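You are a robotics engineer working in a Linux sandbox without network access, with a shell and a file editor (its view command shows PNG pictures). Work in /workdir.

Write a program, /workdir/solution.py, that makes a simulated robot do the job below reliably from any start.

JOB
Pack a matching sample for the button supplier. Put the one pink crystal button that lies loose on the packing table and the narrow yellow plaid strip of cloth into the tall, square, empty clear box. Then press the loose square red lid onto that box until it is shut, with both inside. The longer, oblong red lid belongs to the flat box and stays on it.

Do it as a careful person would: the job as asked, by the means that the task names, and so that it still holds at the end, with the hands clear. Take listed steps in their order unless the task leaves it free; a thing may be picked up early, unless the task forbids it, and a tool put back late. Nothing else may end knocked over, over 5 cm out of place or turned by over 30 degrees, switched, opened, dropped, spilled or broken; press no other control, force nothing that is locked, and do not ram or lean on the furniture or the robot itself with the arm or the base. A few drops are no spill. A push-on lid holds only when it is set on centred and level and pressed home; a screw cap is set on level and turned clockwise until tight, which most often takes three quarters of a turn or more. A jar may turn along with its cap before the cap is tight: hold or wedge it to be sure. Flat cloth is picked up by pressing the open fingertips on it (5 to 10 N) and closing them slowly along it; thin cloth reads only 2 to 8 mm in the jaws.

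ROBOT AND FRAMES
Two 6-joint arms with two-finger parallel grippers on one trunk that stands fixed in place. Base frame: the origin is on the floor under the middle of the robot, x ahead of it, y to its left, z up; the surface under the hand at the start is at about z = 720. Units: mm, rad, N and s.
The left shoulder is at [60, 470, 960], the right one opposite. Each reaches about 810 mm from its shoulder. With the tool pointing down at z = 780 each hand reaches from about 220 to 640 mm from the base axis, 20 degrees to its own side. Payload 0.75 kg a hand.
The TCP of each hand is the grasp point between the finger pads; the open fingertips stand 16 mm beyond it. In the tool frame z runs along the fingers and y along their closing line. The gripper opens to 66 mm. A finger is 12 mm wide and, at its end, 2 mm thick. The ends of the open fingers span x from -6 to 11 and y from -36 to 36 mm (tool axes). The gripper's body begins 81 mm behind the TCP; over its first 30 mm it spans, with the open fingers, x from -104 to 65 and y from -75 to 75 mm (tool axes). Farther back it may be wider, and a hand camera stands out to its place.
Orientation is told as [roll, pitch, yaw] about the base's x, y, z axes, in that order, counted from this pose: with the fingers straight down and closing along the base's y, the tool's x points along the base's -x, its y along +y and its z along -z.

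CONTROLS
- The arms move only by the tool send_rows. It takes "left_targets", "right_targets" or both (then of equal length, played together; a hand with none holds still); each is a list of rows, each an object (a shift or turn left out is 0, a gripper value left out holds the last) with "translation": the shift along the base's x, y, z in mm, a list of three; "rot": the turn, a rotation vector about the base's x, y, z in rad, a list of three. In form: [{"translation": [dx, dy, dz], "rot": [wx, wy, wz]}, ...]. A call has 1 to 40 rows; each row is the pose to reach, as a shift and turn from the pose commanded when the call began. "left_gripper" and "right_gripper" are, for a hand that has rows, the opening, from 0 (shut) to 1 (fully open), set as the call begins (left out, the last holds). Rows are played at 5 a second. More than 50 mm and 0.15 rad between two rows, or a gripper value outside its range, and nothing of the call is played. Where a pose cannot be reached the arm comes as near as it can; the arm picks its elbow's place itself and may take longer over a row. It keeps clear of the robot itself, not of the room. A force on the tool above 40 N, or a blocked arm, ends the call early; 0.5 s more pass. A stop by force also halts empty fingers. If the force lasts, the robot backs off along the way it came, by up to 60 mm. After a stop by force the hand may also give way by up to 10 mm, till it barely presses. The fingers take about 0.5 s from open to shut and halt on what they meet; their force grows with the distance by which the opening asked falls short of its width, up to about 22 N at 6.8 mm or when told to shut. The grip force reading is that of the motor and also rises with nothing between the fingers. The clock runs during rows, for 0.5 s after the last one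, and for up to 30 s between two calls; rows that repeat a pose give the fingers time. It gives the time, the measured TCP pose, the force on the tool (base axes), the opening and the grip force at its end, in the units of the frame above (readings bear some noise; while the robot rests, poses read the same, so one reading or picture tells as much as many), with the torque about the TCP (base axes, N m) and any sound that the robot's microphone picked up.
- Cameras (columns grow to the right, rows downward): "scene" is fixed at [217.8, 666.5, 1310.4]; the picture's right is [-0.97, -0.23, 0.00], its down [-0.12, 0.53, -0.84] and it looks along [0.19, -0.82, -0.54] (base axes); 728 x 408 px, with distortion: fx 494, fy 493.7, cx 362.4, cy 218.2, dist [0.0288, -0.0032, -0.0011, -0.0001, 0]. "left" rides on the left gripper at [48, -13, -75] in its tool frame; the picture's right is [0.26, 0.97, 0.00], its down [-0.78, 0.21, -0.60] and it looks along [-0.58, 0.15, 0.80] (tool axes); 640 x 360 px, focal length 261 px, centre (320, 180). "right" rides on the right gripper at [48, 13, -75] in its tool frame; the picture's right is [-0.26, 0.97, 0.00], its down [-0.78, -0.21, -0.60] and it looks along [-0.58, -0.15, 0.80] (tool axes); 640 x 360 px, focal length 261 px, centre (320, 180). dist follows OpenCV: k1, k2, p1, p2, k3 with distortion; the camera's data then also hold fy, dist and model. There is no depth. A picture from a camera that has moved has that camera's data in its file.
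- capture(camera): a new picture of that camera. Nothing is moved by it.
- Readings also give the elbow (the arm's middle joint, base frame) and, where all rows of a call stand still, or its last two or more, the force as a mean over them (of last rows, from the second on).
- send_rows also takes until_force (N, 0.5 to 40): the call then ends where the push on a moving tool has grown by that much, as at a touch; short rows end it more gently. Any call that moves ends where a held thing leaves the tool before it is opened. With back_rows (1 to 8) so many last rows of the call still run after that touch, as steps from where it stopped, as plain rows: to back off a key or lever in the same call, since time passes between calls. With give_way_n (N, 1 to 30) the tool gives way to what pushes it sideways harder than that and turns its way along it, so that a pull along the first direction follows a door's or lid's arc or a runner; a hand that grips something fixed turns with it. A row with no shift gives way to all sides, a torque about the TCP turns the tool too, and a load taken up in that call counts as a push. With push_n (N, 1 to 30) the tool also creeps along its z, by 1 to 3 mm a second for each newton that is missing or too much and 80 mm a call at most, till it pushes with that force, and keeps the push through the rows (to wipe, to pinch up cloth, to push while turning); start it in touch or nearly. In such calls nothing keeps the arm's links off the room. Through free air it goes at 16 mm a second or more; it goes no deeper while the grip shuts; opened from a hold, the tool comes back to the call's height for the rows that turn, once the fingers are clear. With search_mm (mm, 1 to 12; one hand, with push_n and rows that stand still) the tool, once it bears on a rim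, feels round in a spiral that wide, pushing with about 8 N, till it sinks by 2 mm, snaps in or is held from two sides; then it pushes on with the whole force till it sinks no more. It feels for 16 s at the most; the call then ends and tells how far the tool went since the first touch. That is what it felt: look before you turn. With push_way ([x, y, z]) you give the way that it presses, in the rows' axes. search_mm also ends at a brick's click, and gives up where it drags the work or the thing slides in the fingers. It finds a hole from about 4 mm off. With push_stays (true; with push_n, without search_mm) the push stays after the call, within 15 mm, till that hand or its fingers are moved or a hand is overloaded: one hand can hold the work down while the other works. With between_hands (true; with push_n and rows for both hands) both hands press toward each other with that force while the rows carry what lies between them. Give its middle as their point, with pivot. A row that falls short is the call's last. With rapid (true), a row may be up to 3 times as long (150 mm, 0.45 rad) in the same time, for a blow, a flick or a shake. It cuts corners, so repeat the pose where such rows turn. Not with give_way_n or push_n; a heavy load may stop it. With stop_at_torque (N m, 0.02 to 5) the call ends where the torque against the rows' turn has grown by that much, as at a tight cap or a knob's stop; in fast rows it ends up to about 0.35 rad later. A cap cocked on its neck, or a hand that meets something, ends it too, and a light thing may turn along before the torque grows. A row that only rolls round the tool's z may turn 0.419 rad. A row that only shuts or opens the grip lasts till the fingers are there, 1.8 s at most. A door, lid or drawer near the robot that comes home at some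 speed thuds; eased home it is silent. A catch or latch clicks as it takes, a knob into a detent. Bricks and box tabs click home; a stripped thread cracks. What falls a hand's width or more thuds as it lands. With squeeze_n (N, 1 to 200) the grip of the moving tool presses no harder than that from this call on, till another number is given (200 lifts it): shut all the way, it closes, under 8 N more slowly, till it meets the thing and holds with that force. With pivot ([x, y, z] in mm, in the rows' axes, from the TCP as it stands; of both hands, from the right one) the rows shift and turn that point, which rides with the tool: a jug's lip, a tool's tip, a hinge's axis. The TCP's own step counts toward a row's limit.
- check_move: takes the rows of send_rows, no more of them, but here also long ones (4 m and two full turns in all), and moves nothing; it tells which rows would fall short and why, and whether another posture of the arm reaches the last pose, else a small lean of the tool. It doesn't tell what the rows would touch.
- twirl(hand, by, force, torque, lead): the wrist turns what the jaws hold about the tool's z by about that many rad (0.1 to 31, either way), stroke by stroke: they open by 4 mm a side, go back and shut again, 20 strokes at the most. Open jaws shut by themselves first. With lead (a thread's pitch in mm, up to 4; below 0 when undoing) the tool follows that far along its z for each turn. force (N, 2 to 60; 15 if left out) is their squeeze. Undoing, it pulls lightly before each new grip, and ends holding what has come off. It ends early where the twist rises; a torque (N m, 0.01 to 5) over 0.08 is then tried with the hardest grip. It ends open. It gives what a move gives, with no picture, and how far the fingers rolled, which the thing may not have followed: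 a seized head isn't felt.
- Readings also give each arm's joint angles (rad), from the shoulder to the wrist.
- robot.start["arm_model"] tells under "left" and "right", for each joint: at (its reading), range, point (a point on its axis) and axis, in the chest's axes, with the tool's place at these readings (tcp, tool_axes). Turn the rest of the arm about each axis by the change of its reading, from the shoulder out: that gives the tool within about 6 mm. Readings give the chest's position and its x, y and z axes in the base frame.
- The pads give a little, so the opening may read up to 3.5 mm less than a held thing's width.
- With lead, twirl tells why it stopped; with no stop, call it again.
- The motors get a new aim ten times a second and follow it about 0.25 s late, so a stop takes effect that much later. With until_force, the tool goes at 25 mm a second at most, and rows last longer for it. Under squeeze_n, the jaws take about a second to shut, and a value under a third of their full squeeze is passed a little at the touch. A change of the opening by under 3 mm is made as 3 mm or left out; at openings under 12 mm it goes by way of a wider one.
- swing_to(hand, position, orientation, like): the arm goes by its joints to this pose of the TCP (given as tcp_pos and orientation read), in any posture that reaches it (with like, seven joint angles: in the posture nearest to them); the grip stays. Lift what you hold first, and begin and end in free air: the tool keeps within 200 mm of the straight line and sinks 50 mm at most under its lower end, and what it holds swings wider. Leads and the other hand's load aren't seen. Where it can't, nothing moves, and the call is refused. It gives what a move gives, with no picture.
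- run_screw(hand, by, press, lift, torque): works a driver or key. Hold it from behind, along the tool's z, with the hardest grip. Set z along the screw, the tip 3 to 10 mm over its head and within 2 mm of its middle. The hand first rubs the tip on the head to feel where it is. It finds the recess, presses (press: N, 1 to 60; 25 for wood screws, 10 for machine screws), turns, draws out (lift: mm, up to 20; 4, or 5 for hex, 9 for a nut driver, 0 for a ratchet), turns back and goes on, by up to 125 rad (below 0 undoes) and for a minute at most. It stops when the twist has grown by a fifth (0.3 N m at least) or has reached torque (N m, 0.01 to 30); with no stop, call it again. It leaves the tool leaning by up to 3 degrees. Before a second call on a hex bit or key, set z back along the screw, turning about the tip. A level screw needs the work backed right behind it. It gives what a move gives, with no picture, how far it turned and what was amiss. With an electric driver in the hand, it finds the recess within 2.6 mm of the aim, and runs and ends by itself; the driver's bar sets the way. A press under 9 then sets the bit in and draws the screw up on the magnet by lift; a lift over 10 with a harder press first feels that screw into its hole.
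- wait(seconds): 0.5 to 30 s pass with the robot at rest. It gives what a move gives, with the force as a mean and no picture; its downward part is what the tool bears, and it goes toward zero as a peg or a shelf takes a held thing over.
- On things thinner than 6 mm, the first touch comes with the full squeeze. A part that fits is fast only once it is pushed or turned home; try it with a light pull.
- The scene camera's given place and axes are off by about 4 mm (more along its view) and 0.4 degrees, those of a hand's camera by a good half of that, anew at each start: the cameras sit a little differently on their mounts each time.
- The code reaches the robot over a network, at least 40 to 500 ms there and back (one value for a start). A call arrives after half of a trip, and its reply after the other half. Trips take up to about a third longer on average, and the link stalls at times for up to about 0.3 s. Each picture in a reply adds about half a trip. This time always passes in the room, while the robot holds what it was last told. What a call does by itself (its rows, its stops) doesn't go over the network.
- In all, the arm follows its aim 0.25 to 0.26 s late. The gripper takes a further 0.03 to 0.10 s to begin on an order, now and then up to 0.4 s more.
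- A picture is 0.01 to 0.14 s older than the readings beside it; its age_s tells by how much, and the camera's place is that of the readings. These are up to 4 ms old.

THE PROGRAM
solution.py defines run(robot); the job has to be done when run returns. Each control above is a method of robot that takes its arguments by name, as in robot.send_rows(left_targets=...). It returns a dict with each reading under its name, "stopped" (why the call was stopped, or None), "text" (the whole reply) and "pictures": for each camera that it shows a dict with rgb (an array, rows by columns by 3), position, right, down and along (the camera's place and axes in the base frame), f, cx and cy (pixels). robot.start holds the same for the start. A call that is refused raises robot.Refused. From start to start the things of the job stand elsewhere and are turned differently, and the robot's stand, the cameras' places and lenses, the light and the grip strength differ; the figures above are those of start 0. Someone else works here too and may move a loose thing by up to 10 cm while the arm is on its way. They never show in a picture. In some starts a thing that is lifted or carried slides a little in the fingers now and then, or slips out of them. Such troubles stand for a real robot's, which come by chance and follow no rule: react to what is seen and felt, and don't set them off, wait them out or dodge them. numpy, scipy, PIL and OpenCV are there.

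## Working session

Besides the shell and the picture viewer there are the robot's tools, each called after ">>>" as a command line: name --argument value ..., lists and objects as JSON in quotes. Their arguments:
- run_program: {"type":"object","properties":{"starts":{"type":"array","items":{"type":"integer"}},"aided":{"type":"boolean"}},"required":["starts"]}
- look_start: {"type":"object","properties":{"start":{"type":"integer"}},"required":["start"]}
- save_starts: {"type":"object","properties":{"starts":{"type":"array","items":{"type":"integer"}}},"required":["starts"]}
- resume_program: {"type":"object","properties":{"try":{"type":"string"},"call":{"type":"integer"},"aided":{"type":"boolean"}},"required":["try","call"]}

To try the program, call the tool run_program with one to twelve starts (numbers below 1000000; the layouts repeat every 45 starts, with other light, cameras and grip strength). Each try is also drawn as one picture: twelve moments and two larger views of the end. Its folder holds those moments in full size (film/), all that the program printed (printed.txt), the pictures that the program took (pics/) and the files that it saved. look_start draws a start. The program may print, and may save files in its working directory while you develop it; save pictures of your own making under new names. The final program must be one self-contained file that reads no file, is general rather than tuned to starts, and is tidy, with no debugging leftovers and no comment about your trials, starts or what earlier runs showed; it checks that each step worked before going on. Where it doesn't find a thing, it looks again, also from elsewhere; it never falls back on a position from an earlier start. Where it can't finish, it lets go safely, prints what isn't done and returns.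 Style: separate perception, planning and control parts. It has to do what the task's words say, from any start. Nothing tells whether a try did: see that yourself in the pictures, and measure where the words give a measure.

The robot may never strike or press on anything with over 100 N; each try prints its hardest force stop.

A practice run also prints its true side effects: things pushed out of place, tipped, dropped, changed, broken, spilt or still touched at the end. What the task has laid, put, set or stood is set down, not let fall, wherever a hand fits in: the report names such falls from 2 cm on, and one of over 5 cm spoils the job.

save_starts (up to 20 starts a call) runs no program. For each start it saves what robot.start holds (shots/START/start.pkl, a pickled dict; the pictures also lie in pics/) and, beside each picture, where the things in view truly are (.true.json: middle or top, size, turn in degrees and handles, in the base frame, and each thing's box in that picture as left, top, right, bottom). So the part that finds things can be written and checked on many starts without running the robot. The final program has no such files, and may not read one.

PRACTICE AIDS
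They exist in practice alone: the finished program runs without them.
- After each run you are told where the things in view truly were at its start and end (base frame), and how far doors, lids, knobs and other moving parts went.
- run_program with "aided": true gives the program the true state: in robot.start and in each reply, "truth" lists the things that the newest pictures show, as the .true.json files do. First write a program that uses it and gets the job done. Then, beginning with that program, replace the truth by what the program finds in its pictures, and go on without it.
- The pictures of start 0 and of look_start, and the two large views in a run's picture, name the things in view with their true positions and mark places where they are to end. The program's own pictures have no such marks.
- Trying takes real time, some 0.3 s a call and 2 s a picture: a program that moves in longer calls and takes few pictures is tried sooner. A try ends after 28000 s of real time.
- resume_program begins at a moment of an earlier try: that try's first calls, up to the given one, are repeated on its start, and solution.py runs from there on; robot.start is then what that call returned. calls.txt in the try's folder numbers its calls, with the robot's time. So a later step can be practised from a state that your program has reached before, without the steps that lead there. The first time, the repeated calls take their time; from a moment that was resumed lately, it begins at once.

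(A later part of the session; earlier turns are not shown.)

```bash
        self.robot, self.reading, self.heard = robot, robot.start, ""
        self.white = {camera: table_white(data["rgb"]) for camera, data in robot.start["pictures"].items()}

    def joints(self):
        return {side: np.array(self.reading[side + "_joint angles"])[Kinematics.JOINTS] for side in SIDES}

    def send(self, side, rows, opening):
        """Plays rows; returns why they did not all run, or None."""
        order = {side + "_targets": rows}
        if opening is not None:
            order[side + "_gripper"] = min(opening / 66, 1.0)
        try:
            self.reading = self.robot.send_rows(**order)
        except self.robot.Refused as refusal:
            raise Mishap(f"a move was refused: {refusal}")
        self.heard += str(self.reading.get("heard") or "")
        return self.reading["stopped"] or ("out of reach" if "out of reach" in self.reading["text"] else None)

    def picture(self, camera):
        data = self.robot.capture(camera=camera)["pictures"][camera]
        return Picture(camera, data, self.joints(), self.white[camera])


class Arm:
    """Moves one hand to true poses, leading each joint by its sag and by its friction."""

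    FRICTION = np.array([0.15, 1.15, 0.35, 0.15, 0.25, 0.2]) * DEGREE

    def __init__(self, side, link, chain, world):
        self.side, self.link, self.chain, self.world = side, link, chain, world
        self.command = self.aim = self._joints()
        self.sag, self.direction = np.zeros(6), np.zeros(6)

    def _joints(self):
        return self.link.joints()[self.side]

    def pose(self):
        return self.chain.hand(self._joints() + self.world.offsets(self.side))

    def opening(self):
        return self.link.reading[self.side + "_opening"]

    def _leg(self, start, goal, pace):
        """True joint angles along a straight line of the fingertips."""
        end = self.chain.posture(goal)
        if end is None:
            end = self.chain.solve(goal, start)
        if end is None or self.chain.stretch(goal) > 597 or np.any(np.clip(end, *self.chain.limits) != end):
            raise Mishap(f"the {self.side} hand cannot reach where it should go")
        first, swing = self.chain.hand(start), np.abs(end - start).max()
        count = int(max(np.linalg.norm(goal[:3, 3] - first[:3, 3]) / pace, swing / min(0.13, pace / 130))) + 1
        for share in np.arange(1, count + 1) / count:
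            between, pose = start + share * (end - start), blend(first, goal, share)
            if abs(end - start)[3:].max() > 1.2:
                pose = placed_at(self.chain.hand(between), pose[:3, 3])
            joints = self.chain.solve(pose, between) if self.chain.stretch(pose) < 597 else None
            yield between if joints is None else joints

    def _play(self, commands, opening):
        poses = [self.chain.hand(self.command)]
        reached = []
        for command in commands + commands[-1:]:
            last, pose = poses[-1], self.chain.hand(command)
            step = step_between(last, pose)
            count = int(max(np.linalg.norm(step[:3]) / 48, np.linalg.norm(step[3:]) / 0.145)) + 1
            poses += [blend(last, pose, (k + 1) / count) for k in range(count)]
            reached += [command] * count
        for first in range(0, len(reached), 40):
            steps = [step_between(poses[first], pose) for pose in poses[first + 1:first + 41]]
            rows = [{"translation": step[:3].tolist(), "rot": step[3:].tolist()} for step in steps]
            stop = self.link.send(self.side, rows, opening)
            if stop:
                self.aim, self.direction = self._joints(), np.zeros(6)
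                self.command = self.aim + self.sag
                raise Mishap(f"the {self.side} hand was stopped: {stop}")
        self.command = commands[-1]

    def move(self, *goals, pace=35, opening=None, touching=False):
        """Goes through the poses at pace mm a row; returns the last one's miss, in base axes."""
        offsets = self.world.offsets(self.side)
        path = [(self.aim if touching else self._joints()) + offsets]
        for goal in goals:
            path += self._leg(path[-1], goal, pace)
        commands, anchor = [], path[0]
        for joints in path[1:]:
            moved = np.abs(joints - anchor) > 0.06 * DEGREE
            self.direction = np.where(moved, np.sign(joints - anchor), self.direction)
            anchor = np.where(moved, joints, anchor)
            commands.append(joints - offsets + self.sag + self.direction * self.FRICTION)
        self._play(commands, opening)
        self.aim = path[-1] - offsets
        if not touching:
            self.sag = self.command - self._joints() - self.direction * self.FRICTION
            self.aim = self._joints()
        return self.pose()[:3, 3] - goals[-1][:3, 3]

    def grip(self, opening):
        self._play([self.command], opening)
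        return self.opening()

    def approach(self, goal, stops, pace=12):
        """Comes in along the fingers, halting at these distances to learn the joints' lag."""
        for back in stops:
            miss = self.move(backed_off(goal, back), pace=min(pace, max(4, back / 2)))
            if miss[2] > 8:
                raise Mishap(f"the {self.side} hand met something on its way down")

    def touch_down(self, goal, push):
        """Lowers the fingertips onto the surface at a pose and leaves them aimed push mm below it."""
        for depth in (2, 5, 8, 11):
            lag = self.move(shift(z=-depth) @ goal, pace=3, touching=True)[2]
            if lag > min(push, 2.5) - 0.5:
                break
        if lag < push - 1.5:
            self.move(shift(z=lag - depth - push) @ goal, pace=3, touching=True)

    def withdraw(self, distance=45, pace=8):
        """Draws the hand back along its fingers, or straight up where that is out of reach."""
        pose = self.pose()
        goal = backed_off(pose, distance)
        self.move(goal if self.chain.stretch(goal) < 595 else shift(z=distance) @ pose, pace=pace)


EOF
cat > src/e_job.py <<'EOF'
# ======================================================================================
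# The job
# ======================================================================================

Load = namedtuple("Load", "name least most carry_height")
BUTTON = Load("button", 9.0, 15.5, TABLE + 135)
STRIP = Load("strip", 0.6, 9.0, TABLE + 175)
LID = Load("lid", 8.0, 14.0, TABLE + 150)
TRIES = 5
PACKING_RANGE = 560.0
LID_RANGE = 565.0


def other_side(side):
    return SIDES[1 - SIDES.index(side)]


class Job:
    def __init__(self, robot):
        self.link = Link(robot)
        self.chains = {side: Kinematics(robot.start, side) for side in SIDES}
        self.world = World(robot.start, self.chains, self.link.joints())
        self.planner = Planner(self.chains, self.world)
        self.arms = {side: Arm(side, self.link, self.chains[side], self.world) for side in SIDES}
        self.parked, self.calibrated = set(), set()
        self.loose = {"button": None, "strip": None}
        self.packed, self.shut = set(), False
        self.held = None
        self.box_home = self.box_last = None
        self.box_slack = 18

    # ---- moving about

    def travel(self, side, goal, height=TRAVEL_HEIGHT, **options):
        """Rises above everything, crosses over and comes down to a pose."""
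        arm, waypoints = self.arms[side], []
        here = arm.pose()
        self.parked.discard(side)
        if flat_distance(here, goal) > 25 or np.linalg.norm(step_between(here, goal)[3:]) > 0.3:
            for pose in (here, goal):
                if pose[2, 3] < height - 8:
                    above = backed_off(pose, min((height - pose[2, 3]) / -pose[2, 2], 60) * (pose[0, 3] < 270))
                    waypoints.append(self.planner.eased(side, placed_at(above, [*above[:2, 3], height])))
        return arm.move(*waypoints, goal, **options)

    def park(self, side):
        if side not in self.parked:
            self.travel(side, self.planner.parking(side), pace=45, opening=66)
            self.parked.add(side)

    def holding(self, side):
        return self.held is not None and self.held[0] == side

    def make_way(self, side):
        """Parks the other arm."""
        if not self.holding(other_side(side)):
            self.park(other_side(side))

    # ---- looking

    def observe(self, camera):
        """Takes a picture and refines everything that shows in it; returns it and the names seen."""
        picture = self.link.picture(camera)
        self.world.begin(picture)
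        seen = {name for name in SHAPES if self.world.track(picture, name)}
        if seen:
            seen |= {name for name in set(SHAPES) - seen if self.world.track(picture, name)}
        return picture, seen

    def look_at(self, side, target, distance=300, roll=0.0, sway=0.0):
        pose = self.planner.viewpoint(side, target, distance, roll, sway)
        if pose is None:
            return None, set()
        self.make_way(side)
        self.travel(side, pose, opening=None if self.holding(side) else 66)
        return self.observe(side)

    def overview(self):
        for side in SIDES:
            if not self.holding(side):
                self.park(side)
        picture = self.link.picture("scene")
        self.world.begin(picture)
        return picture

    def search(self, side, guess, from_overview):
        """Hand pictures in which to seek a thing: at a guess, where the overview suggests, then all over."""
        def views():
            if guess is not None:
                yield side, guess, 300, 0.0
                yield side, guess, 380, 0.7
            for point in from_overview(self.overview())[:2]:
                yield self.planner.nearer_side(point) if side not in self.calibrated else side, point, 340, 0.0
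            for x, y in product((450, 300, 580), (60, -120, 240)):
                point = np.array([x, y, TABLE + 30.0])
                yield self.planner.nearer_side(point), point, 400, 0.0

        for hand, point, distance, roll in views():
            picture, seen = self.look_at(hand, point, distance, roll)
            if picture is not None:
                yield picture, seen

    def middle_of(self, name):
        return transform(self.world.pose(name), SHAPES[name].hull.mean(axis=0) * (0.75 if name == "box" else 1))

    def locate(self, name, side):
        """Measures a lid or the box with a hand's camera, searching if it is not where expected."""
        def suggestions(picture):
            return [pose[:3, 3] + [0, 0, 45 * (name == "box")] for pose in self.world.candidates(picture, name)]

        guess = self.middle_of(name) if self.world.knows(name) else None
        for picture, seen in self.search(side, guess, suggestions):
            if name in seen or self.world.find(picture, name):
                return
        raise Trouble(f"the {name} was not found")

    def calibrate(self, side, name):
        """Views a thing from several sides, which shows how far this arm's readings are off."""
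        self.locate(name, side)
        for roll, sway, distance in ((-1.3, 0, 270), (0, 0.35, 260), (1.3, 0, 270), (0.3, -0.35, 330)):
            picture, seen = self.look_at(side, self.middle_of(name), distance, roll, sway)
            if picture is not None and name == "lid" and "oblong lid" not in seen:
                self.world.find(picture, "oblong lid")
        self.calibrated.add(side)

    def box_pose(self):
        """The box as last measured; once it is shut, its lid shows that best."""
        box = self.world.pose("box")
        if self.shut:
            lid = self.world.pose("lid")
            return upright(*lid[:2, 3], TABLE, yaw_of(box) + wrap(yaw_of(lid) - yaw_of(box), np.pi / 2))
        return upright(*box[:2, 3], TABLE, yaw_of(box))

    def note_box(self):
        """Records a sighting.  A move that was not the robot's doing gives the box a new place."""
        box = self.box_pose()
        if self.box_home is None:
            self.box_home = box
        elif flat_distance(box, self.box_last) > self.box_slack:
            self.box_home = upright(*(self.box_home + box - self.box_last)[:3, 3],
                                    yaw_of(self.box_home) + yaw_of(box) - yaw_of(self.box_last))
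        self.box_last, self.box_slack = box, 18
        return box

    def expect_box(self, box, slack=35):
        """After a touch the box, with its lid if shut, is known only roughly."""
        self.world.put("box", box, 5, 0.3, 0.1, 3)
        if self.shut:
            self.world.put("lid", box @ shift(z=LID_SEAT - 1), 5, 1, 0.5, 3)
        self.box_last, self.box_slack = box, slack

    def locate_box(self, side=None):
        self.locate("lid" if self.shut else "box", side or self.planner.nearer_side(self.middle_of("box")))
        return self.note_box()

    def watch_box(self, side):
        """Sets a hand where its camera sees the box, and measures the box from there."""
        for _ in range(2):
            pose = self.planner.lookout(side, self.box_pose())
            if pose is None:
                break
            self.travel(side, pose, opening=66)
            if self.sees_box(side):
                return self.box_pose()
            self.locate_box(side)
        raise Mishap("the box cannot be watched")

    def sees_box(self, side):
        picture, seen = self.observe(side)
        if "box" in seen or self.world.find(picture, "box"):
            self.note_box()
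            return True
        return False

    def sight(self, name, picture):
        """Looks for the button or the strip in a picture; returns its middle, or None."""
        camera = self.world.camera(picture)
        found = (find_button if name == "button" else find_strip)(picture, camera)
        if found is None:
            return None
        self.loose[name] = found
        return self.place_of(name)

    def place_of(self, name):
        found = self.loose[name]
        return found.middle if isinstance(found, Strip) else found

    def seek(self, name):
        def suggestions(picture):
            middle = self.sight(name, picture)
            return [] if middle is None else [middle]

        guess = self.place_of(name)
        side = "left" if guess is None else self.planner.nearer_side(guess)
        for picture, _ in self.search(side, guess, suggestions):
            if self.sight(name, picture) is not None:
                return
        raise Trouble(f"the {name} was not found")

    def points_of(self, name):
        found = self.loose[name]
        return np.empty((0, 3)) if found is None else found.points[::4] if name == "strip" else found[None]

    def is_in_box(self, name):
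        points = self.points_of(name)
        return len(points) > 0 and np.mean(outline_distance(box_prism(self.box_pose()), points) < -5) > 0.95

    def survey(self):
        picture = self.overview()
        for name in SHAPES:
            if not self.world.find(picture, name):
                for pose in self.world.candidates(picture, name)[:1]:
                    self.world.assume(name, pose)
        for name in self.loose:
            self.sight(name, picture)
        self.calibrate("right", "lid")
        self.calibrate("left", "box")
        self.note_box()
        for name in self.loose:
            self.seek(name)

    # ---- sliding the box

    def slide_box(self, route):
        """Pinches the box's wall, or its lid's rim, and slides it along as much of a route as one grip can."""
        def height(lean):
            return LID_SEAT - 1 + LID_RECESS + 5 * abs(np.sin(lean)) if self.shut else BOX_HEIGHT - 19 + 12 * lean ** 2

        obstacles = self.planner.obstacles(*["oblong lid", "lid"][:2 - self.shut])
        side, grip, route = self.planner.slide_grip(route, height, 33, obstacles)
        if side is None:
            raise Trouble("the box is out of reach")
        arm, box = self.arms[side], self.locate_box(side)
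        if flat_distance(box, route[0]) > 10 or abs(wrap(yaw_of(box) - yaw_of(route[0]))) > 0.15:
            return
        self.travel(side, backed_off(box @ grip, 45), opening=33)
        self.observe(side)
        box = self.box_pose()
        self.expect_box(box, np.inf)
        arm.approach(box @ grip, (28, 9) if self.shut else (28, 9, 0))
        if self.shut:
            arm.touch_down(box @ grip, 2)
        least, most = (LID.least, LID.most) if self.shut else (2, 10)
        if not least < arm.grip(0) < most:
            self.box_slack = 35
            raise Mishap("the fingers missed the box's edge")
        try:
            arm.move(*(shift(z=2) @ pose @ grip for pose in route[1:]), pace=13, touching=True)
        finally:
            slid = arm.pose() @ invert(grip)
            self.expect_box(upright(*slid[:2, 3], TABLE, yaw_of(slid)), 35 if arm.opening() > least else np.inf)
        arm.grip(24)
        arm.withdraw()
        self.locate_box(side)

    def position_box(self, ranges):
        """Sees to it that the box stands within these ranges of the shoulders, and if easy of both."""
        def cost(spots):
            total = np.linalg.norm(spots - box[:3, 3] * [1, 1, 0], axis=1) + 5 * np.maximum(305 - spots[:, 0], 0)
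            for side, limit in (("left", PACKING_RANGE), ("right", LID_RANGE), *ranges.items()):
                reach = np.linalg.norm(spots[:, :2] - self.chains[side].shoulder[:2], axis=1)
                total += 4 * np.maximum(reach - limit + 12, 0)
                total[(reach > ranges.get(side, np.inf) - 5) | (spots[:, 0] < 275)] = np.inf
            return total

        for _ in range(TRIES):
            box = self.box_pose()
            if box[0, 3] > 265 and all(self.chains[side].range_to(box[:3, 3]) < limit for side, limit in ranges.items()):
                return
            loose = np.vstack([np.empty((0, 3)), *(self.points_of(name) for name in set(self.loose) - self.packed)])
            route = self.planner.box_route(box, cost, self.planner.obstacles("lid", "oblong lid"), loose)
            if route is None:
                break
            self.slide_box(route)
        raise Trouble("the box could not be brought into reach")

    def restore_box(self):
        """Slides the box back to its place."""
        obstacles = self.planner.obstacles(*["oblong lid", "lid"][:2 - self.shut])
        self.locate_box()
        for tolerance in (22, 30, 38, 42):
            box, home = self.box_pose(), self.box_home
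            twist = wrap(yaw_of(home) - yaw_of(box))
            if flat_distance(box, home) < tolerance and abs(twist) < 18 * DEGREE:
                return
            route = self.planner.box_route(box, lambda spots: 10 * np.linalg.norm(spots[:, :2] - home[:2, 3], axis=1),
                                           obstacles, [])
            if route is None:
                break
            self.slide_box([pose @ turn(z=twist * k / (len(route) - 1)) for k, pose in enumerate(route)])
        raise Trouble("the box is not back in its place")

    # ---- packing

    def check_hold(self):
        side, load = self.held
        if not load.least < self.arms[side].opening() < load.most:
            raise Mishap(f"the {load.name} is not in the fingers")

    def plan_pick(self, name):
        if name == "button":
            strip = None if "strip" in self.packed else self.loose["strip"]
            return self.planner.button_grasp(self.loose["button"], strip, 32)
        return self.planner.strip_grasp(self.loose["strip"], 30)

    def pick(self, load):
        """Picks up the button or the strip; returns the hand and the strip's overhang in its frame."""
        name = load.name
        side, grasp = self.plan_pick(name)
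        if side is None:
            raise Trouble(f"the {name} is out of reach")
        self.position_box({side: PACKING_RANGE})
        side, grasp = self.plan_pick(name)
        if side is None:
            raise Mishap(f"the {name} cannot be grasped where it lies")
        arm, expected = self.arms[side], self.points_of(name).mean(axis=0)
        self.make_way(side)
        self.travel(side, backed_off(grasp, 45), opening=32 if load is BUTTON else 30)
        picture, _ = self.observe(side)
        camera = self.world.camera(picture)
        if load is BUTTON:
            button = find_button(picture, camera)
            if button is None or np.linalg.norm(button - expected) > 12:
                raise Mishap("the button is no longer where it was")
            grasp = shift(*(button - expected)) @ grasp
        else:
            line = transform(invert(camera) @ grasp, [[(0, y, 0) for y in np.linspace(-10, 10, 9)]])
            if sample(picture.is_plain, picture.project(line)).mean() > 0.3:
                raise Mishap("the strip is no longer where it was")
        arm.approach(grasp, (22, 8))
        arm.touch_down(grasp, 2.5 if load is BUTTON else 6.5)
        for opening in (0,) if load is BUTTON else (22, 14, 0):
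            arm.grip(opening)
        self.held = side, load
        self.check_hold()
        arm.withdraw(35)
        self.check_hold()

    def deposit(self):
        """Carries the held thing over the box, lowers it to the floor and lets go."""
        side, load = self.held
        arm, watcher = self.arms[side], other_side(side)
        box = self.watch_box(watcher)
        offset = (0, 0, 0)
        for _ in range(TRIES):
            inside = self.planner.release_pose(side, box, arm.pose(), 14 if load is BUTTON else 21, offset)
            if inside is None:
                self.set_down()
                raise Mishap("the box is out of this hand's reach")
            above = self.planner.eased(side, placed_at(inside, [*inside[:2, 3], load.carry_height]))
            self.travel(side, above, load.carry_height, pace=22)
            self.check_hold()
            if not self.sees_box(watcher):
                raise Mishap("the box is no longer where it was")
            if flat_distance(box, self.box_pose()) < 4:
                break
            box = self.box_pose()
        else:
            raise Mishap("the box does not stand still")
        self.expect_box(box)
        arm.move(self.planner.eased(side, placed_at(inside, [*inside[:2, 3], TABLE + BOX_HEIGHT + 8])), pace=12)
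        arm.approach(inside, (50, 14, 0))
        arm.grip(26 if load is BUTTON else 34)
        self.held, self.loose[load.name] = None, box[:3, 3] if load is BUTTON else Strip(box[:3, 3], np.empty((0, 3)), None)
        arm.move(backed_off(inside, 75), self.planner.eased(side, placed_at(inside, [*inside[:2, 3], TRAVEL_HEIGHT])), pace=12)
        self.watch_box(watcher)

    def pack(self, load):
        if self.held is None:
            self.seek(load.name)
            if not self.is_in_box(load.name):
                self.pick(load)
        if self.held is not None:
            self.deposit()
            self.seek(load.name)
        if not self.is_in_box(load.name):
            raise Mishap(f"the {load.name} does not lie in the box")
        self.packed.add(load.name)

    # ---- the lid

    def pick_lid(self):
        self.locate("lid", "right")
        side = self.planner.nearer_side(self.world.pose("lid")[:3, 3] - [0, 150, 0])
        self.position_box({side: LID_RANGE})
        self.locate("lid", side)
        grip = self.planner.lid_grip(side, self.world.pose("lid"), self.box_pose(), 33)
        if grip is None:
            raise Trouble("the lid cannot be grasped where it lies")
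        arm = self.arms[side]
        self.travel(side, backed_off(self.world.pose("lid") @ grip, 50), opening=33)
        self.observe(side)
        grasp = self.world.pose("lid") @ grip
        arm.approach(grasp, (25, 9))
        arm.touch_down(grasp, 2.5)
        arm.grip(0)
        self.held = side, LID
        self.world.put("lid", invert(grip), 3, 3, 3, 2, holder=side)
        self.check_hold()
        arm.withdraw(16, pace=4)
        arm.move(self.planner.eased(side, placed_at(grasp, [*grasp[:2, 3], LID.carry_height])), pace=10)
        self.check_hold()

    def measure_held_lid(self, side):
        """Measures the lid in the fingers, where it may have slid, and the box beneath it."""
        self.world.put("lid", self.world.pose("lid"), 4, 3, 4, 4, holder=side)
        self.observe(side)
        picture, seen = self.observe(other_side(side))
        if "lid" not in seen:
            self.world.put("lid", self.world.pose("lid"), 10, 8, 10, 10, holder=side)
            if not self.world.track(picture, "lid"):
                raise Mishap("the lid cannot be seen in the fingers")
        if "box" not in seen and not self.world.find(picture, "box"):
            raise Mishap("the box is no longer where it was")
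        return self.note_box()

    def set_lid_on(self):
        side = self.held[0]
        arm = self.arms[side]
        box = self.watch_box(other_side(side))
        for attempt in range(TRIES):
            path = self.planner.lid_path(side, box, self.world.pose("lid"))
            if path is None:
                self.set_down()
                raise Mishap("the box is out of reach for the lid")
            if attempt and np.abs(step_between(arm.pose(), path[0]) / np.repeat([8, 0.08], 3)).max() < 1:
                break
            self.travel(side, path[0], LID.carry_height, pace=16)
            self.check_hold()
            box = self.measure_held_lid(side)
        else:
            raise Mishap("the lid does not come to rest over the box")
        arm.move(shift(z=10) @ path[1], pace=5)
        arm.move(path[1], pace=4)
        self.check_hold()
        self.box_slack = np.inf
        arm.move(*path[2:], pace=3, touching=True)
        self.check_hold()
        lid = arm.pose() @ self.world.pose("lid")
        arm.grip(22)
        self.held = None
        self.expect_box(upright(*lid[:2, 3], TABLE, yaw_of(box)))
        self.world.put("lid", upright(*lid[:2, 3], TABLE + LID_SEAT, yaw_of(lid)), 6, 4, 4, 4)
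        arm.withdraw(45, pace=6)
        self.observe(other_side(side))

    def lid_is_on(self):
        lid, box = self.world.pose("lid"), self.world.pose("box")
        return (flat_distance(lid, box) < 6 and tilt_of(lid) < 4 * DEGREE and abs(lid[2, 3] - TABLE - LID_SEAT) < 5
                and abs(wrap(yaw_of(lid) - yaw_of(box), np.pi / 2)) < 6 * DEGREE)

    def press_lid(self):
        """Presses on the lid's middle, harder step by step, until it snaps home."""
        middle = self.world.pose("lid")[:3, 3]
        side = self.planner.nearer_side(middle - [0, 100, 0])
        arm = self.arms[side]
        self.make_way(side)
        top = hand_pose([*middle[:2], TABLE + LID_SEAT + LID_RECESS], self.chains[side].bearing(middle))
        top = shift(z=-45) @ self.planner.eased(side, shift(z=45) @ top)
        self.travel(side, shift(z=40) @ top, opening=0)
        arm.move(shift(z=10) @ top, pace=8)
        self.expect_box(self.box_pose())
        self.world.put("lid", self.world.pose("lid"), 5, 2, 1.5, 3)
        for depth in (10, 17, 24):
            if "snap" not in self.link.heard:
                arm.move(shift(z=-depth) @ top, pace=4, touching=True)
        arm.move(shift(z=40) @ top, pace=8)

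    def close_box(self):
        if self.held is None and not self.lid_is_on():
            self.pick_lid()
        if self.held is not None:
            self.link.heard = ""
            self.set_lid_on()
            self.locate("lid", "right")
        if not self.lid_is_on():
            raise Mishap("the lid does not sit on the box")
        self.press_lid()
        if "snap" not in self.link.heard:
            raise Mishap("the lid did not snap home")
        self.shut = True

    # ---- when a step fails

    def set_down(self):
        """Puts what is held on a bare spot of the table."""
        side, load = self.held
        arm = self.arms[side]
        resting = self.world.pose("lid") @ shift(z=-9) if load is LID else DOWN @ shift(z=-3 if load is BUTTON else -15)
        self.make_way(side)
        pose = self.planner.free_spot(side, arm.pose(), resting)
        if pose is None:
            raise Trouble(f"there is no room to put the {load.name} down")
        self.travel(side, backed_off(pose, 45), load.carry_height, pace=18)
        arm.approach(pose, (15, 0))
        self.release()

    def release(self):
        """Opens a hand whose load is down or gone, and notes roughly where that load is."""
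        side, load = self.held
        arm, self.held = self.arms[side], None
        if load is LID:
            self.world.put("lid", arm.pose() @ self.world.pose("lid"), 6, 6, 5, 5)
        else:
            below = np.array([*arm.pose()[:2, 3], TABLE])
            self.loose[load.name] = below if load is BUTTON else Strip(below, np.empty((0, 3)), None)
        arm.grip(26)

    def recover(self):
        """Frees hands that hold nothing of use and raises both above the things."""
        if self.held is not None and not self.held[1].least < self.arms[self.held[0]].opening() < self.held[1].most:
            self.release()
        for side, arm in self.arms.items():
            if arm.pose()[2, 3] < TRAVEL_HEIGHT - 10:
                if not self.holding(side):
                    arm.grip(max(arm.opening(), 24))
                arm.withdraw(40)
                pose = arm.pose()
                arm.move(self.planner.eased(side, placed_at(pose, [*pose[:2, 3], max(pose[2, 3], TRAVEL_HEIGHT)])), pace=15)

    def persist(self, step, *arguments):
        for attempt in range(TRIES):
            try:
                if attempt:
                    self.recover()
                return step(*arguments)
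            except Mishap as mishap:
                print(f"Trying again: {mishap}.")
                last = mishap
        raise Trouble(str(last))

    def tidy_up(self):
        if self.held is not None:
            self.set_down()
            self.recover()
        for side in SIDES:
            self.park(side)

    def undone(self):
        missing = [f"the {name} is not in the box" for name in self.loose if name not in self.packed]
        return missing + ["the lid is not shut"] * (not self.shut)


def run(robot):
    job = Job(robot)
    troubles = []
    try:
        job.persist(job.survey)
        job.persist(job.pack, BUTTON)
        job.persist(job.pack, STRIP)
        job.persist(job.close_box)
    except Trouble as trouble:
        troubles.append(str(trouble))
    for step in (job.recover, job.tidy_up) * bool(troubles) + (job.restore_box,) * (job.box_home is not None) + (job.tidy_up,):
        try:
            job.persist(step)
        except Trouble as trouble:
            troubles.append(str(trouble))
    print("Not done: " + "; ".join(job.undone() + troubles) + "." if troubles else "Done: the box is packed and shut.")
EOF
cat > src/z_dev.py <<'EOF'


# ---- development logging (not part of the final program)
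import pickle, time, traceback, zlib
np.set_printoptions(suppress=True, precision=1, linewidth=200)
LOG = []; TRUTH = {}; EV = []
def note(*a):
    EV.append(' '.join(str(x) for x in a))
class Spy:
    def __init__(s, robot): s.r = robot; s.start = robot.start; s.Refused = robot.Refused; LOG.append(('start', None, s.slim(robot.start))); s.truth(robot.start)
    def slim(s, rep):
        rep = dict(rep); rep['pictures'] = {k: {**v, 'rgb': cv2.imencode('.png', v['rgb'])[1]} for k, v in rep.get('pictures', {}).items()}; return rep
    def truth(s, rep):
        for x in rep.get('truth', []):
            n = {'tall lidded box': 'box', 'plaid strip': 'strip', 'crystal button': 'button'}.get(x['name'], x['name'])
            if n == 'lid' and x['size'][0] > 150: n = 'oblong lid'
            if n == 'button' and x['centre'][1] > 370 and x['centre'][0] > 440: continue
            TRUTH[n] = x
    def send_rows(s, **k):
        rep = s.r.send_rows(**k); LOG.append(('send', k, s.slim(rep)))
        if rep.get('heard') or rep['stopped']: note('   !!', rep.get('heard'), rep['stopped'])
        return rep
    def capture(s, **k):
        rep = s.r.capture(**k); LOG.append(('cap', k, s.slim(rep))); s.truth(rep); return rep
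def wrap_method(cls, name, after):
    f = getattr(cls, name)
    def g(self, *a, **k):
        r = f(self, *a, **k); after(self, r, *a, **k); return r
    setattr(cls, name, g)
def before_method(cls, name):
    f = getattr(cls, name)
    def g(self, *a, **k):
        note(f'== {name} #{len(LOG)-1} t={self.link.reading["time_s"]}', *[getattr(x, 'name', x) for x in a if isinstance(x, (str, Load, dict))]); return f(self, *a, **k)
    setattr(cls, name, g)
FITS = []
def _match(w, fit, picture, name): FITS.append(f'{name[:3]}:' + ('-' if fit is None else f'{fit.support:.2f}/{fit.coverage:.2f}/{fit.surprise:.0f}'))
def _observe(j, r, camera):
    o = []
    for n in sorted(r[1]):
        p = j.world._locate(n, r[0].joints, j.world.state)[0]; t = TRUTH.get(n)
        if n != 'oblong lid': o.append(f"{n}{p[:3,3]} y{yaw_of(p)/DEGREE:.0f} t{tilt_of(p)/DEGREE:.1f}" + (f" T{t['centre']} y{t['yaw']} t{t['tilt']}" if t else ''))
    note(f'  see #{len(LOG)-1}', camera, *FITS[-6:][:3], *o); FITS.clear()
def _move(a, miss, *goals, **k): note(f'  mv #{len(LOG)-1}', a.side[0], goals[-1][:3, 3], 'miss', miss, 'op', a.opening(), 'F', a.link.reading[a.side + '_force'], 'str', round(a.chain.stretch(goals[-1])), 'touch' if k.get('touching') else '')
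def _sight(j, r, name, picture): note('  sight', name, picture.camera, r, TRUTH.get(name, {}).get('centre', ''))
wrap_method(World, 'match', _match); wrap_method(Job, 'observe', _observe); wrap_method(Arm, 'move', _move); wrap_method(Job, 'sight', _sight)
wrap_method(Arm, 'grip', lambda a, r, o: note('  grip', a.side[0], o, '->', r))
wrap_method(World, 'find', lambda w, r, p, n: (note('  find', n, p.camera, r, *FITS[-6:], w.pose(n)[:3, 3] if r else ''), FITS.clear()))
for _n in 'survey calibrate slide_box position_box restore_box pick deposit pack pick_lid set_lid_on press_lid close_box set_down recover'.split(): before_method(Job, _n)
_run = run; _print = print
def print(*a): note('PRINT', *a); _print(*a)
def run(robot):
    t0 = time.process_time()
    try: _run(Spy(robot))
    except Exception: note(traceback.format_exc()); _print(traceback.format_exc()[-600:])
    finally:
        note('cpu', time.process_time() - t0)
        open('events.txt', 'w').write('\n'.join(EV) + '\n')
        if not getattr(robot, 'replay', False): pickle.dump(LOG, open('log.pkl', 'wb'))
EOF
cat > build.sh <<'EOF'
#!/bin/bash
cd /workdir; cat src/a_base.py src/b_see.py src/c_plan.py src/d_act.py src/e_job.py > solution.py
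[ "$1" = dev ] && cat src/z_dev.py >> solution.py
python3 -c "import ast;ast.parse(open('solution.py').read())"; wc -l solution.py
EOF
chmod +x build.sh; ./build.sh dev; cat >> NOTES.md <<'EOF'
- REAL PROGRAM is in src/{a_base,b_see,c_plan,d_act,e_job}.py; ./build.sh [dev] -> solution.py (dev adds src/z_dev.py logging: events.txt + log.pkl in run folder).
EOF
cat > t6.py <<'EOF'
import pickle,sys,time,json
exec(open('src/a_base.py').read()); exec(open('src/b_see.py').read())
from geo import thing,truth0
np.set_printoptions(suppress=True,precision=2,linewidth=200)
for s in range(0,45):
    st=pickle.load(open(f'shots/{s}/start.pkl','rb')); tr=truth0(f'start{s}')
    ch={k:Kinematics(st,k) for k in SIDES}; jq=lambda r:{k:np.array(r[k+'_joint angles'])[Kinematics.JOINTS] for k in SIDES}
    W=World(st,ch,jq(st)); o=[]
    for cam in ('scene','left'):
        d=st['pictures'][cam]; p=Picture(cam,d,jq(st),table_white(d['rgb'])); C=W.camera(p)
        def err(x,t): return '-' if x is None else '?' if t is None else '%.0f'%np.hypot(*(x[:2]-t['centre'][:2]))
        if cam=='scene':
          for nm,t in (('box',thing(tr,'tall lidded box')),):
            r=W.candidates(p,nm); o.append(f'{nm} '+err(r[0][:3,3] if r else None,t))
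        bt=[x for x in tr if x['name']=='crystal button' and x['centre'][1]<370]
        o.append('bt '+err(find_button(p,C),bt[0] if bt else None)); x=find_strip(p,C); o.append('st '+err(x and x.points.mean(0),thing(tr,'plaid strip'))+(f'({len(x.points)*5})' if x else ''))
    print(s,*o,end=' | ' if s%2==0 else '\n')
EOF
python3 t6.py
```

```text
1642 solution.py
0 box 19 bt 9 st 13(1805) bt - st 17(1405) | 1 box 4 bt 3 st 4(1530) bt 470 st 42(1595)
2 box 9 bt 6 st 5(1580) bt 22 st 33(1550) | 3 box 7 bt 3 st 5(1400) bt 11 st 15(1515)
4 box 0 bt 4 st 6(1640) bt 23 st 22(1535) | 5 box 33 bt 2 st 2(1560) bt 14 st 13(1405)
6 box 6 bt 3 st 4(1530) bt 11 st 12(1590) | 7 box 2 bt 6 st 6(1620) bt 21 st 19(1425)
8 box 4 bt 6 st 4(1530) bt 27 st 31(1340) | 9 box - bt 2 st 1(1630) bt 17 st 14(1435)
10 box 9 bt 3 st 5(1510) bt 31 st 25(1290) | 11 box 5 bt 414 st 6(1575) bt - st 21(1520)
12 box 4 bt 4 st 5(1690) bt 6 st 4(1545) | 13 box 8 bt 6 st 5(1505) bt - st 17(1285)
14 box 13 bt 11 st 14(1505) bt 17 st 32(1440) | 15 box 8 bt 12 st 11(1620) bt 14 st 13(1575)
16 box 12 bt 6 st 8(1605) bt 25 st 28(1525) | 17 box 12 bt 6 st 3(1795) bt 18 st 21(1490)
18 box 13 bt 9 st 12(1665) bt 9 st 12(1490) | 19 box 17 bt 15 st 16(1590) bt 23 st 20(1655)
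20 box 4 bt 9 st 10(1635) bt - st 38(1385) | 21 box 16 bt 10 st 13(1585) bt 25 st 20(1410)
22 box 9 bt 6 st 6(1440) bt 15 st 18(1415) | 23 box 4 bt 6 st 5(1515) bt 8 st 15(1505)
24 box 6 bt 2 st 4(1655) bt 9 st 16(1315) | 25 box 6 bt 8 st 6(1535) bt - st 27(1300)
26 box 1 bt 7 st 4(1525) bt - st 23(1555) | 27 box 8 bt 10 st 9(1595) bt 12 st 11(1495)
28 box 338 bt 457 st 12(1400) bt 16 st 19(1455) | 29 box 51 bt 4 st 15(1175) bt 5 st 6(1585)
30 box 1 bt 5 st 2(1645) bt - st 31(1290) | 31 box 7 bt 7 st 10(1280) bt - st 2(1520)
32 box 6 bt 9 st 7(1560) bt 22 st 18(1400) | 33 box 5 bt 2 st 3(1595) bt 37 st 32(1520)
34 box 2 bt ? st 20(795) bt - st 16(1335) | 35 box 6 bt 10 st 11(1545) bt 22 st 24(1320)
36 box 9 bt 8 st 8(1630) bt - st 23(1605) | 37 box 6 bt 1 st 2(1540) bt - st 10(1555)
38 box 10 bt 8 st 15(865) bt 10 st 10(1505) | 39 box 68 bt 1 st 18(840) bt 632 st 24(1400)
40 box 20 bt 11 st 13(1270) bt 23 st 22(1315) | 41 box 2 bt 5 st 2(1680) bt 8 st 12(1275)
42 box 11 bt 5 st 5(1620) bt 7 st 8(1435) | 43 box 6 bt 6 st 7(1515) bt 8 st 17(1450)
44 box 6 bt 6 st 9(1520) bt 13 st 16(1425) | 
```

```bash
cd /workdir; ls; wc -l src/*; cat build.sh
```

```text
ba.pkl
ba.py
base.py
build.sh
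cal.py
dbg.py
e1.py
e10.py
e11.py
e12.py
e2.py
e3.py
e4.py
e5.py
e6.py
e7.py
e8.py
e9.py
fr.py
fr2.py
geo.py
h.py
jm.py
jm2.py
kin.py
mk.sh
mont.py
pics
runs
shots
solution.py
src
start0
t1.py
t2.py
t3.py
t4.py
t5.py
t5b.py
t6.py
tbl.py
v
z.py
  193 src/a_base.py
  416 src/b_see.py
  281 src/c_plan.py
  135 src/d_act.py
  559 src/e_job.py
   58 src/z_dev.py
 1642 total
#!/bin/bash
cd /workdir; cat src/a_base.py src/b_see.py src/c_plan.py src/d_act.py src/e_job.py > solution.py
[ "$1" = dev ] && cat src/z_dev.py >> solution.py
python3 -c "import ast;ast.parse(open('solution.py').read())"; wc -l solution.py
```

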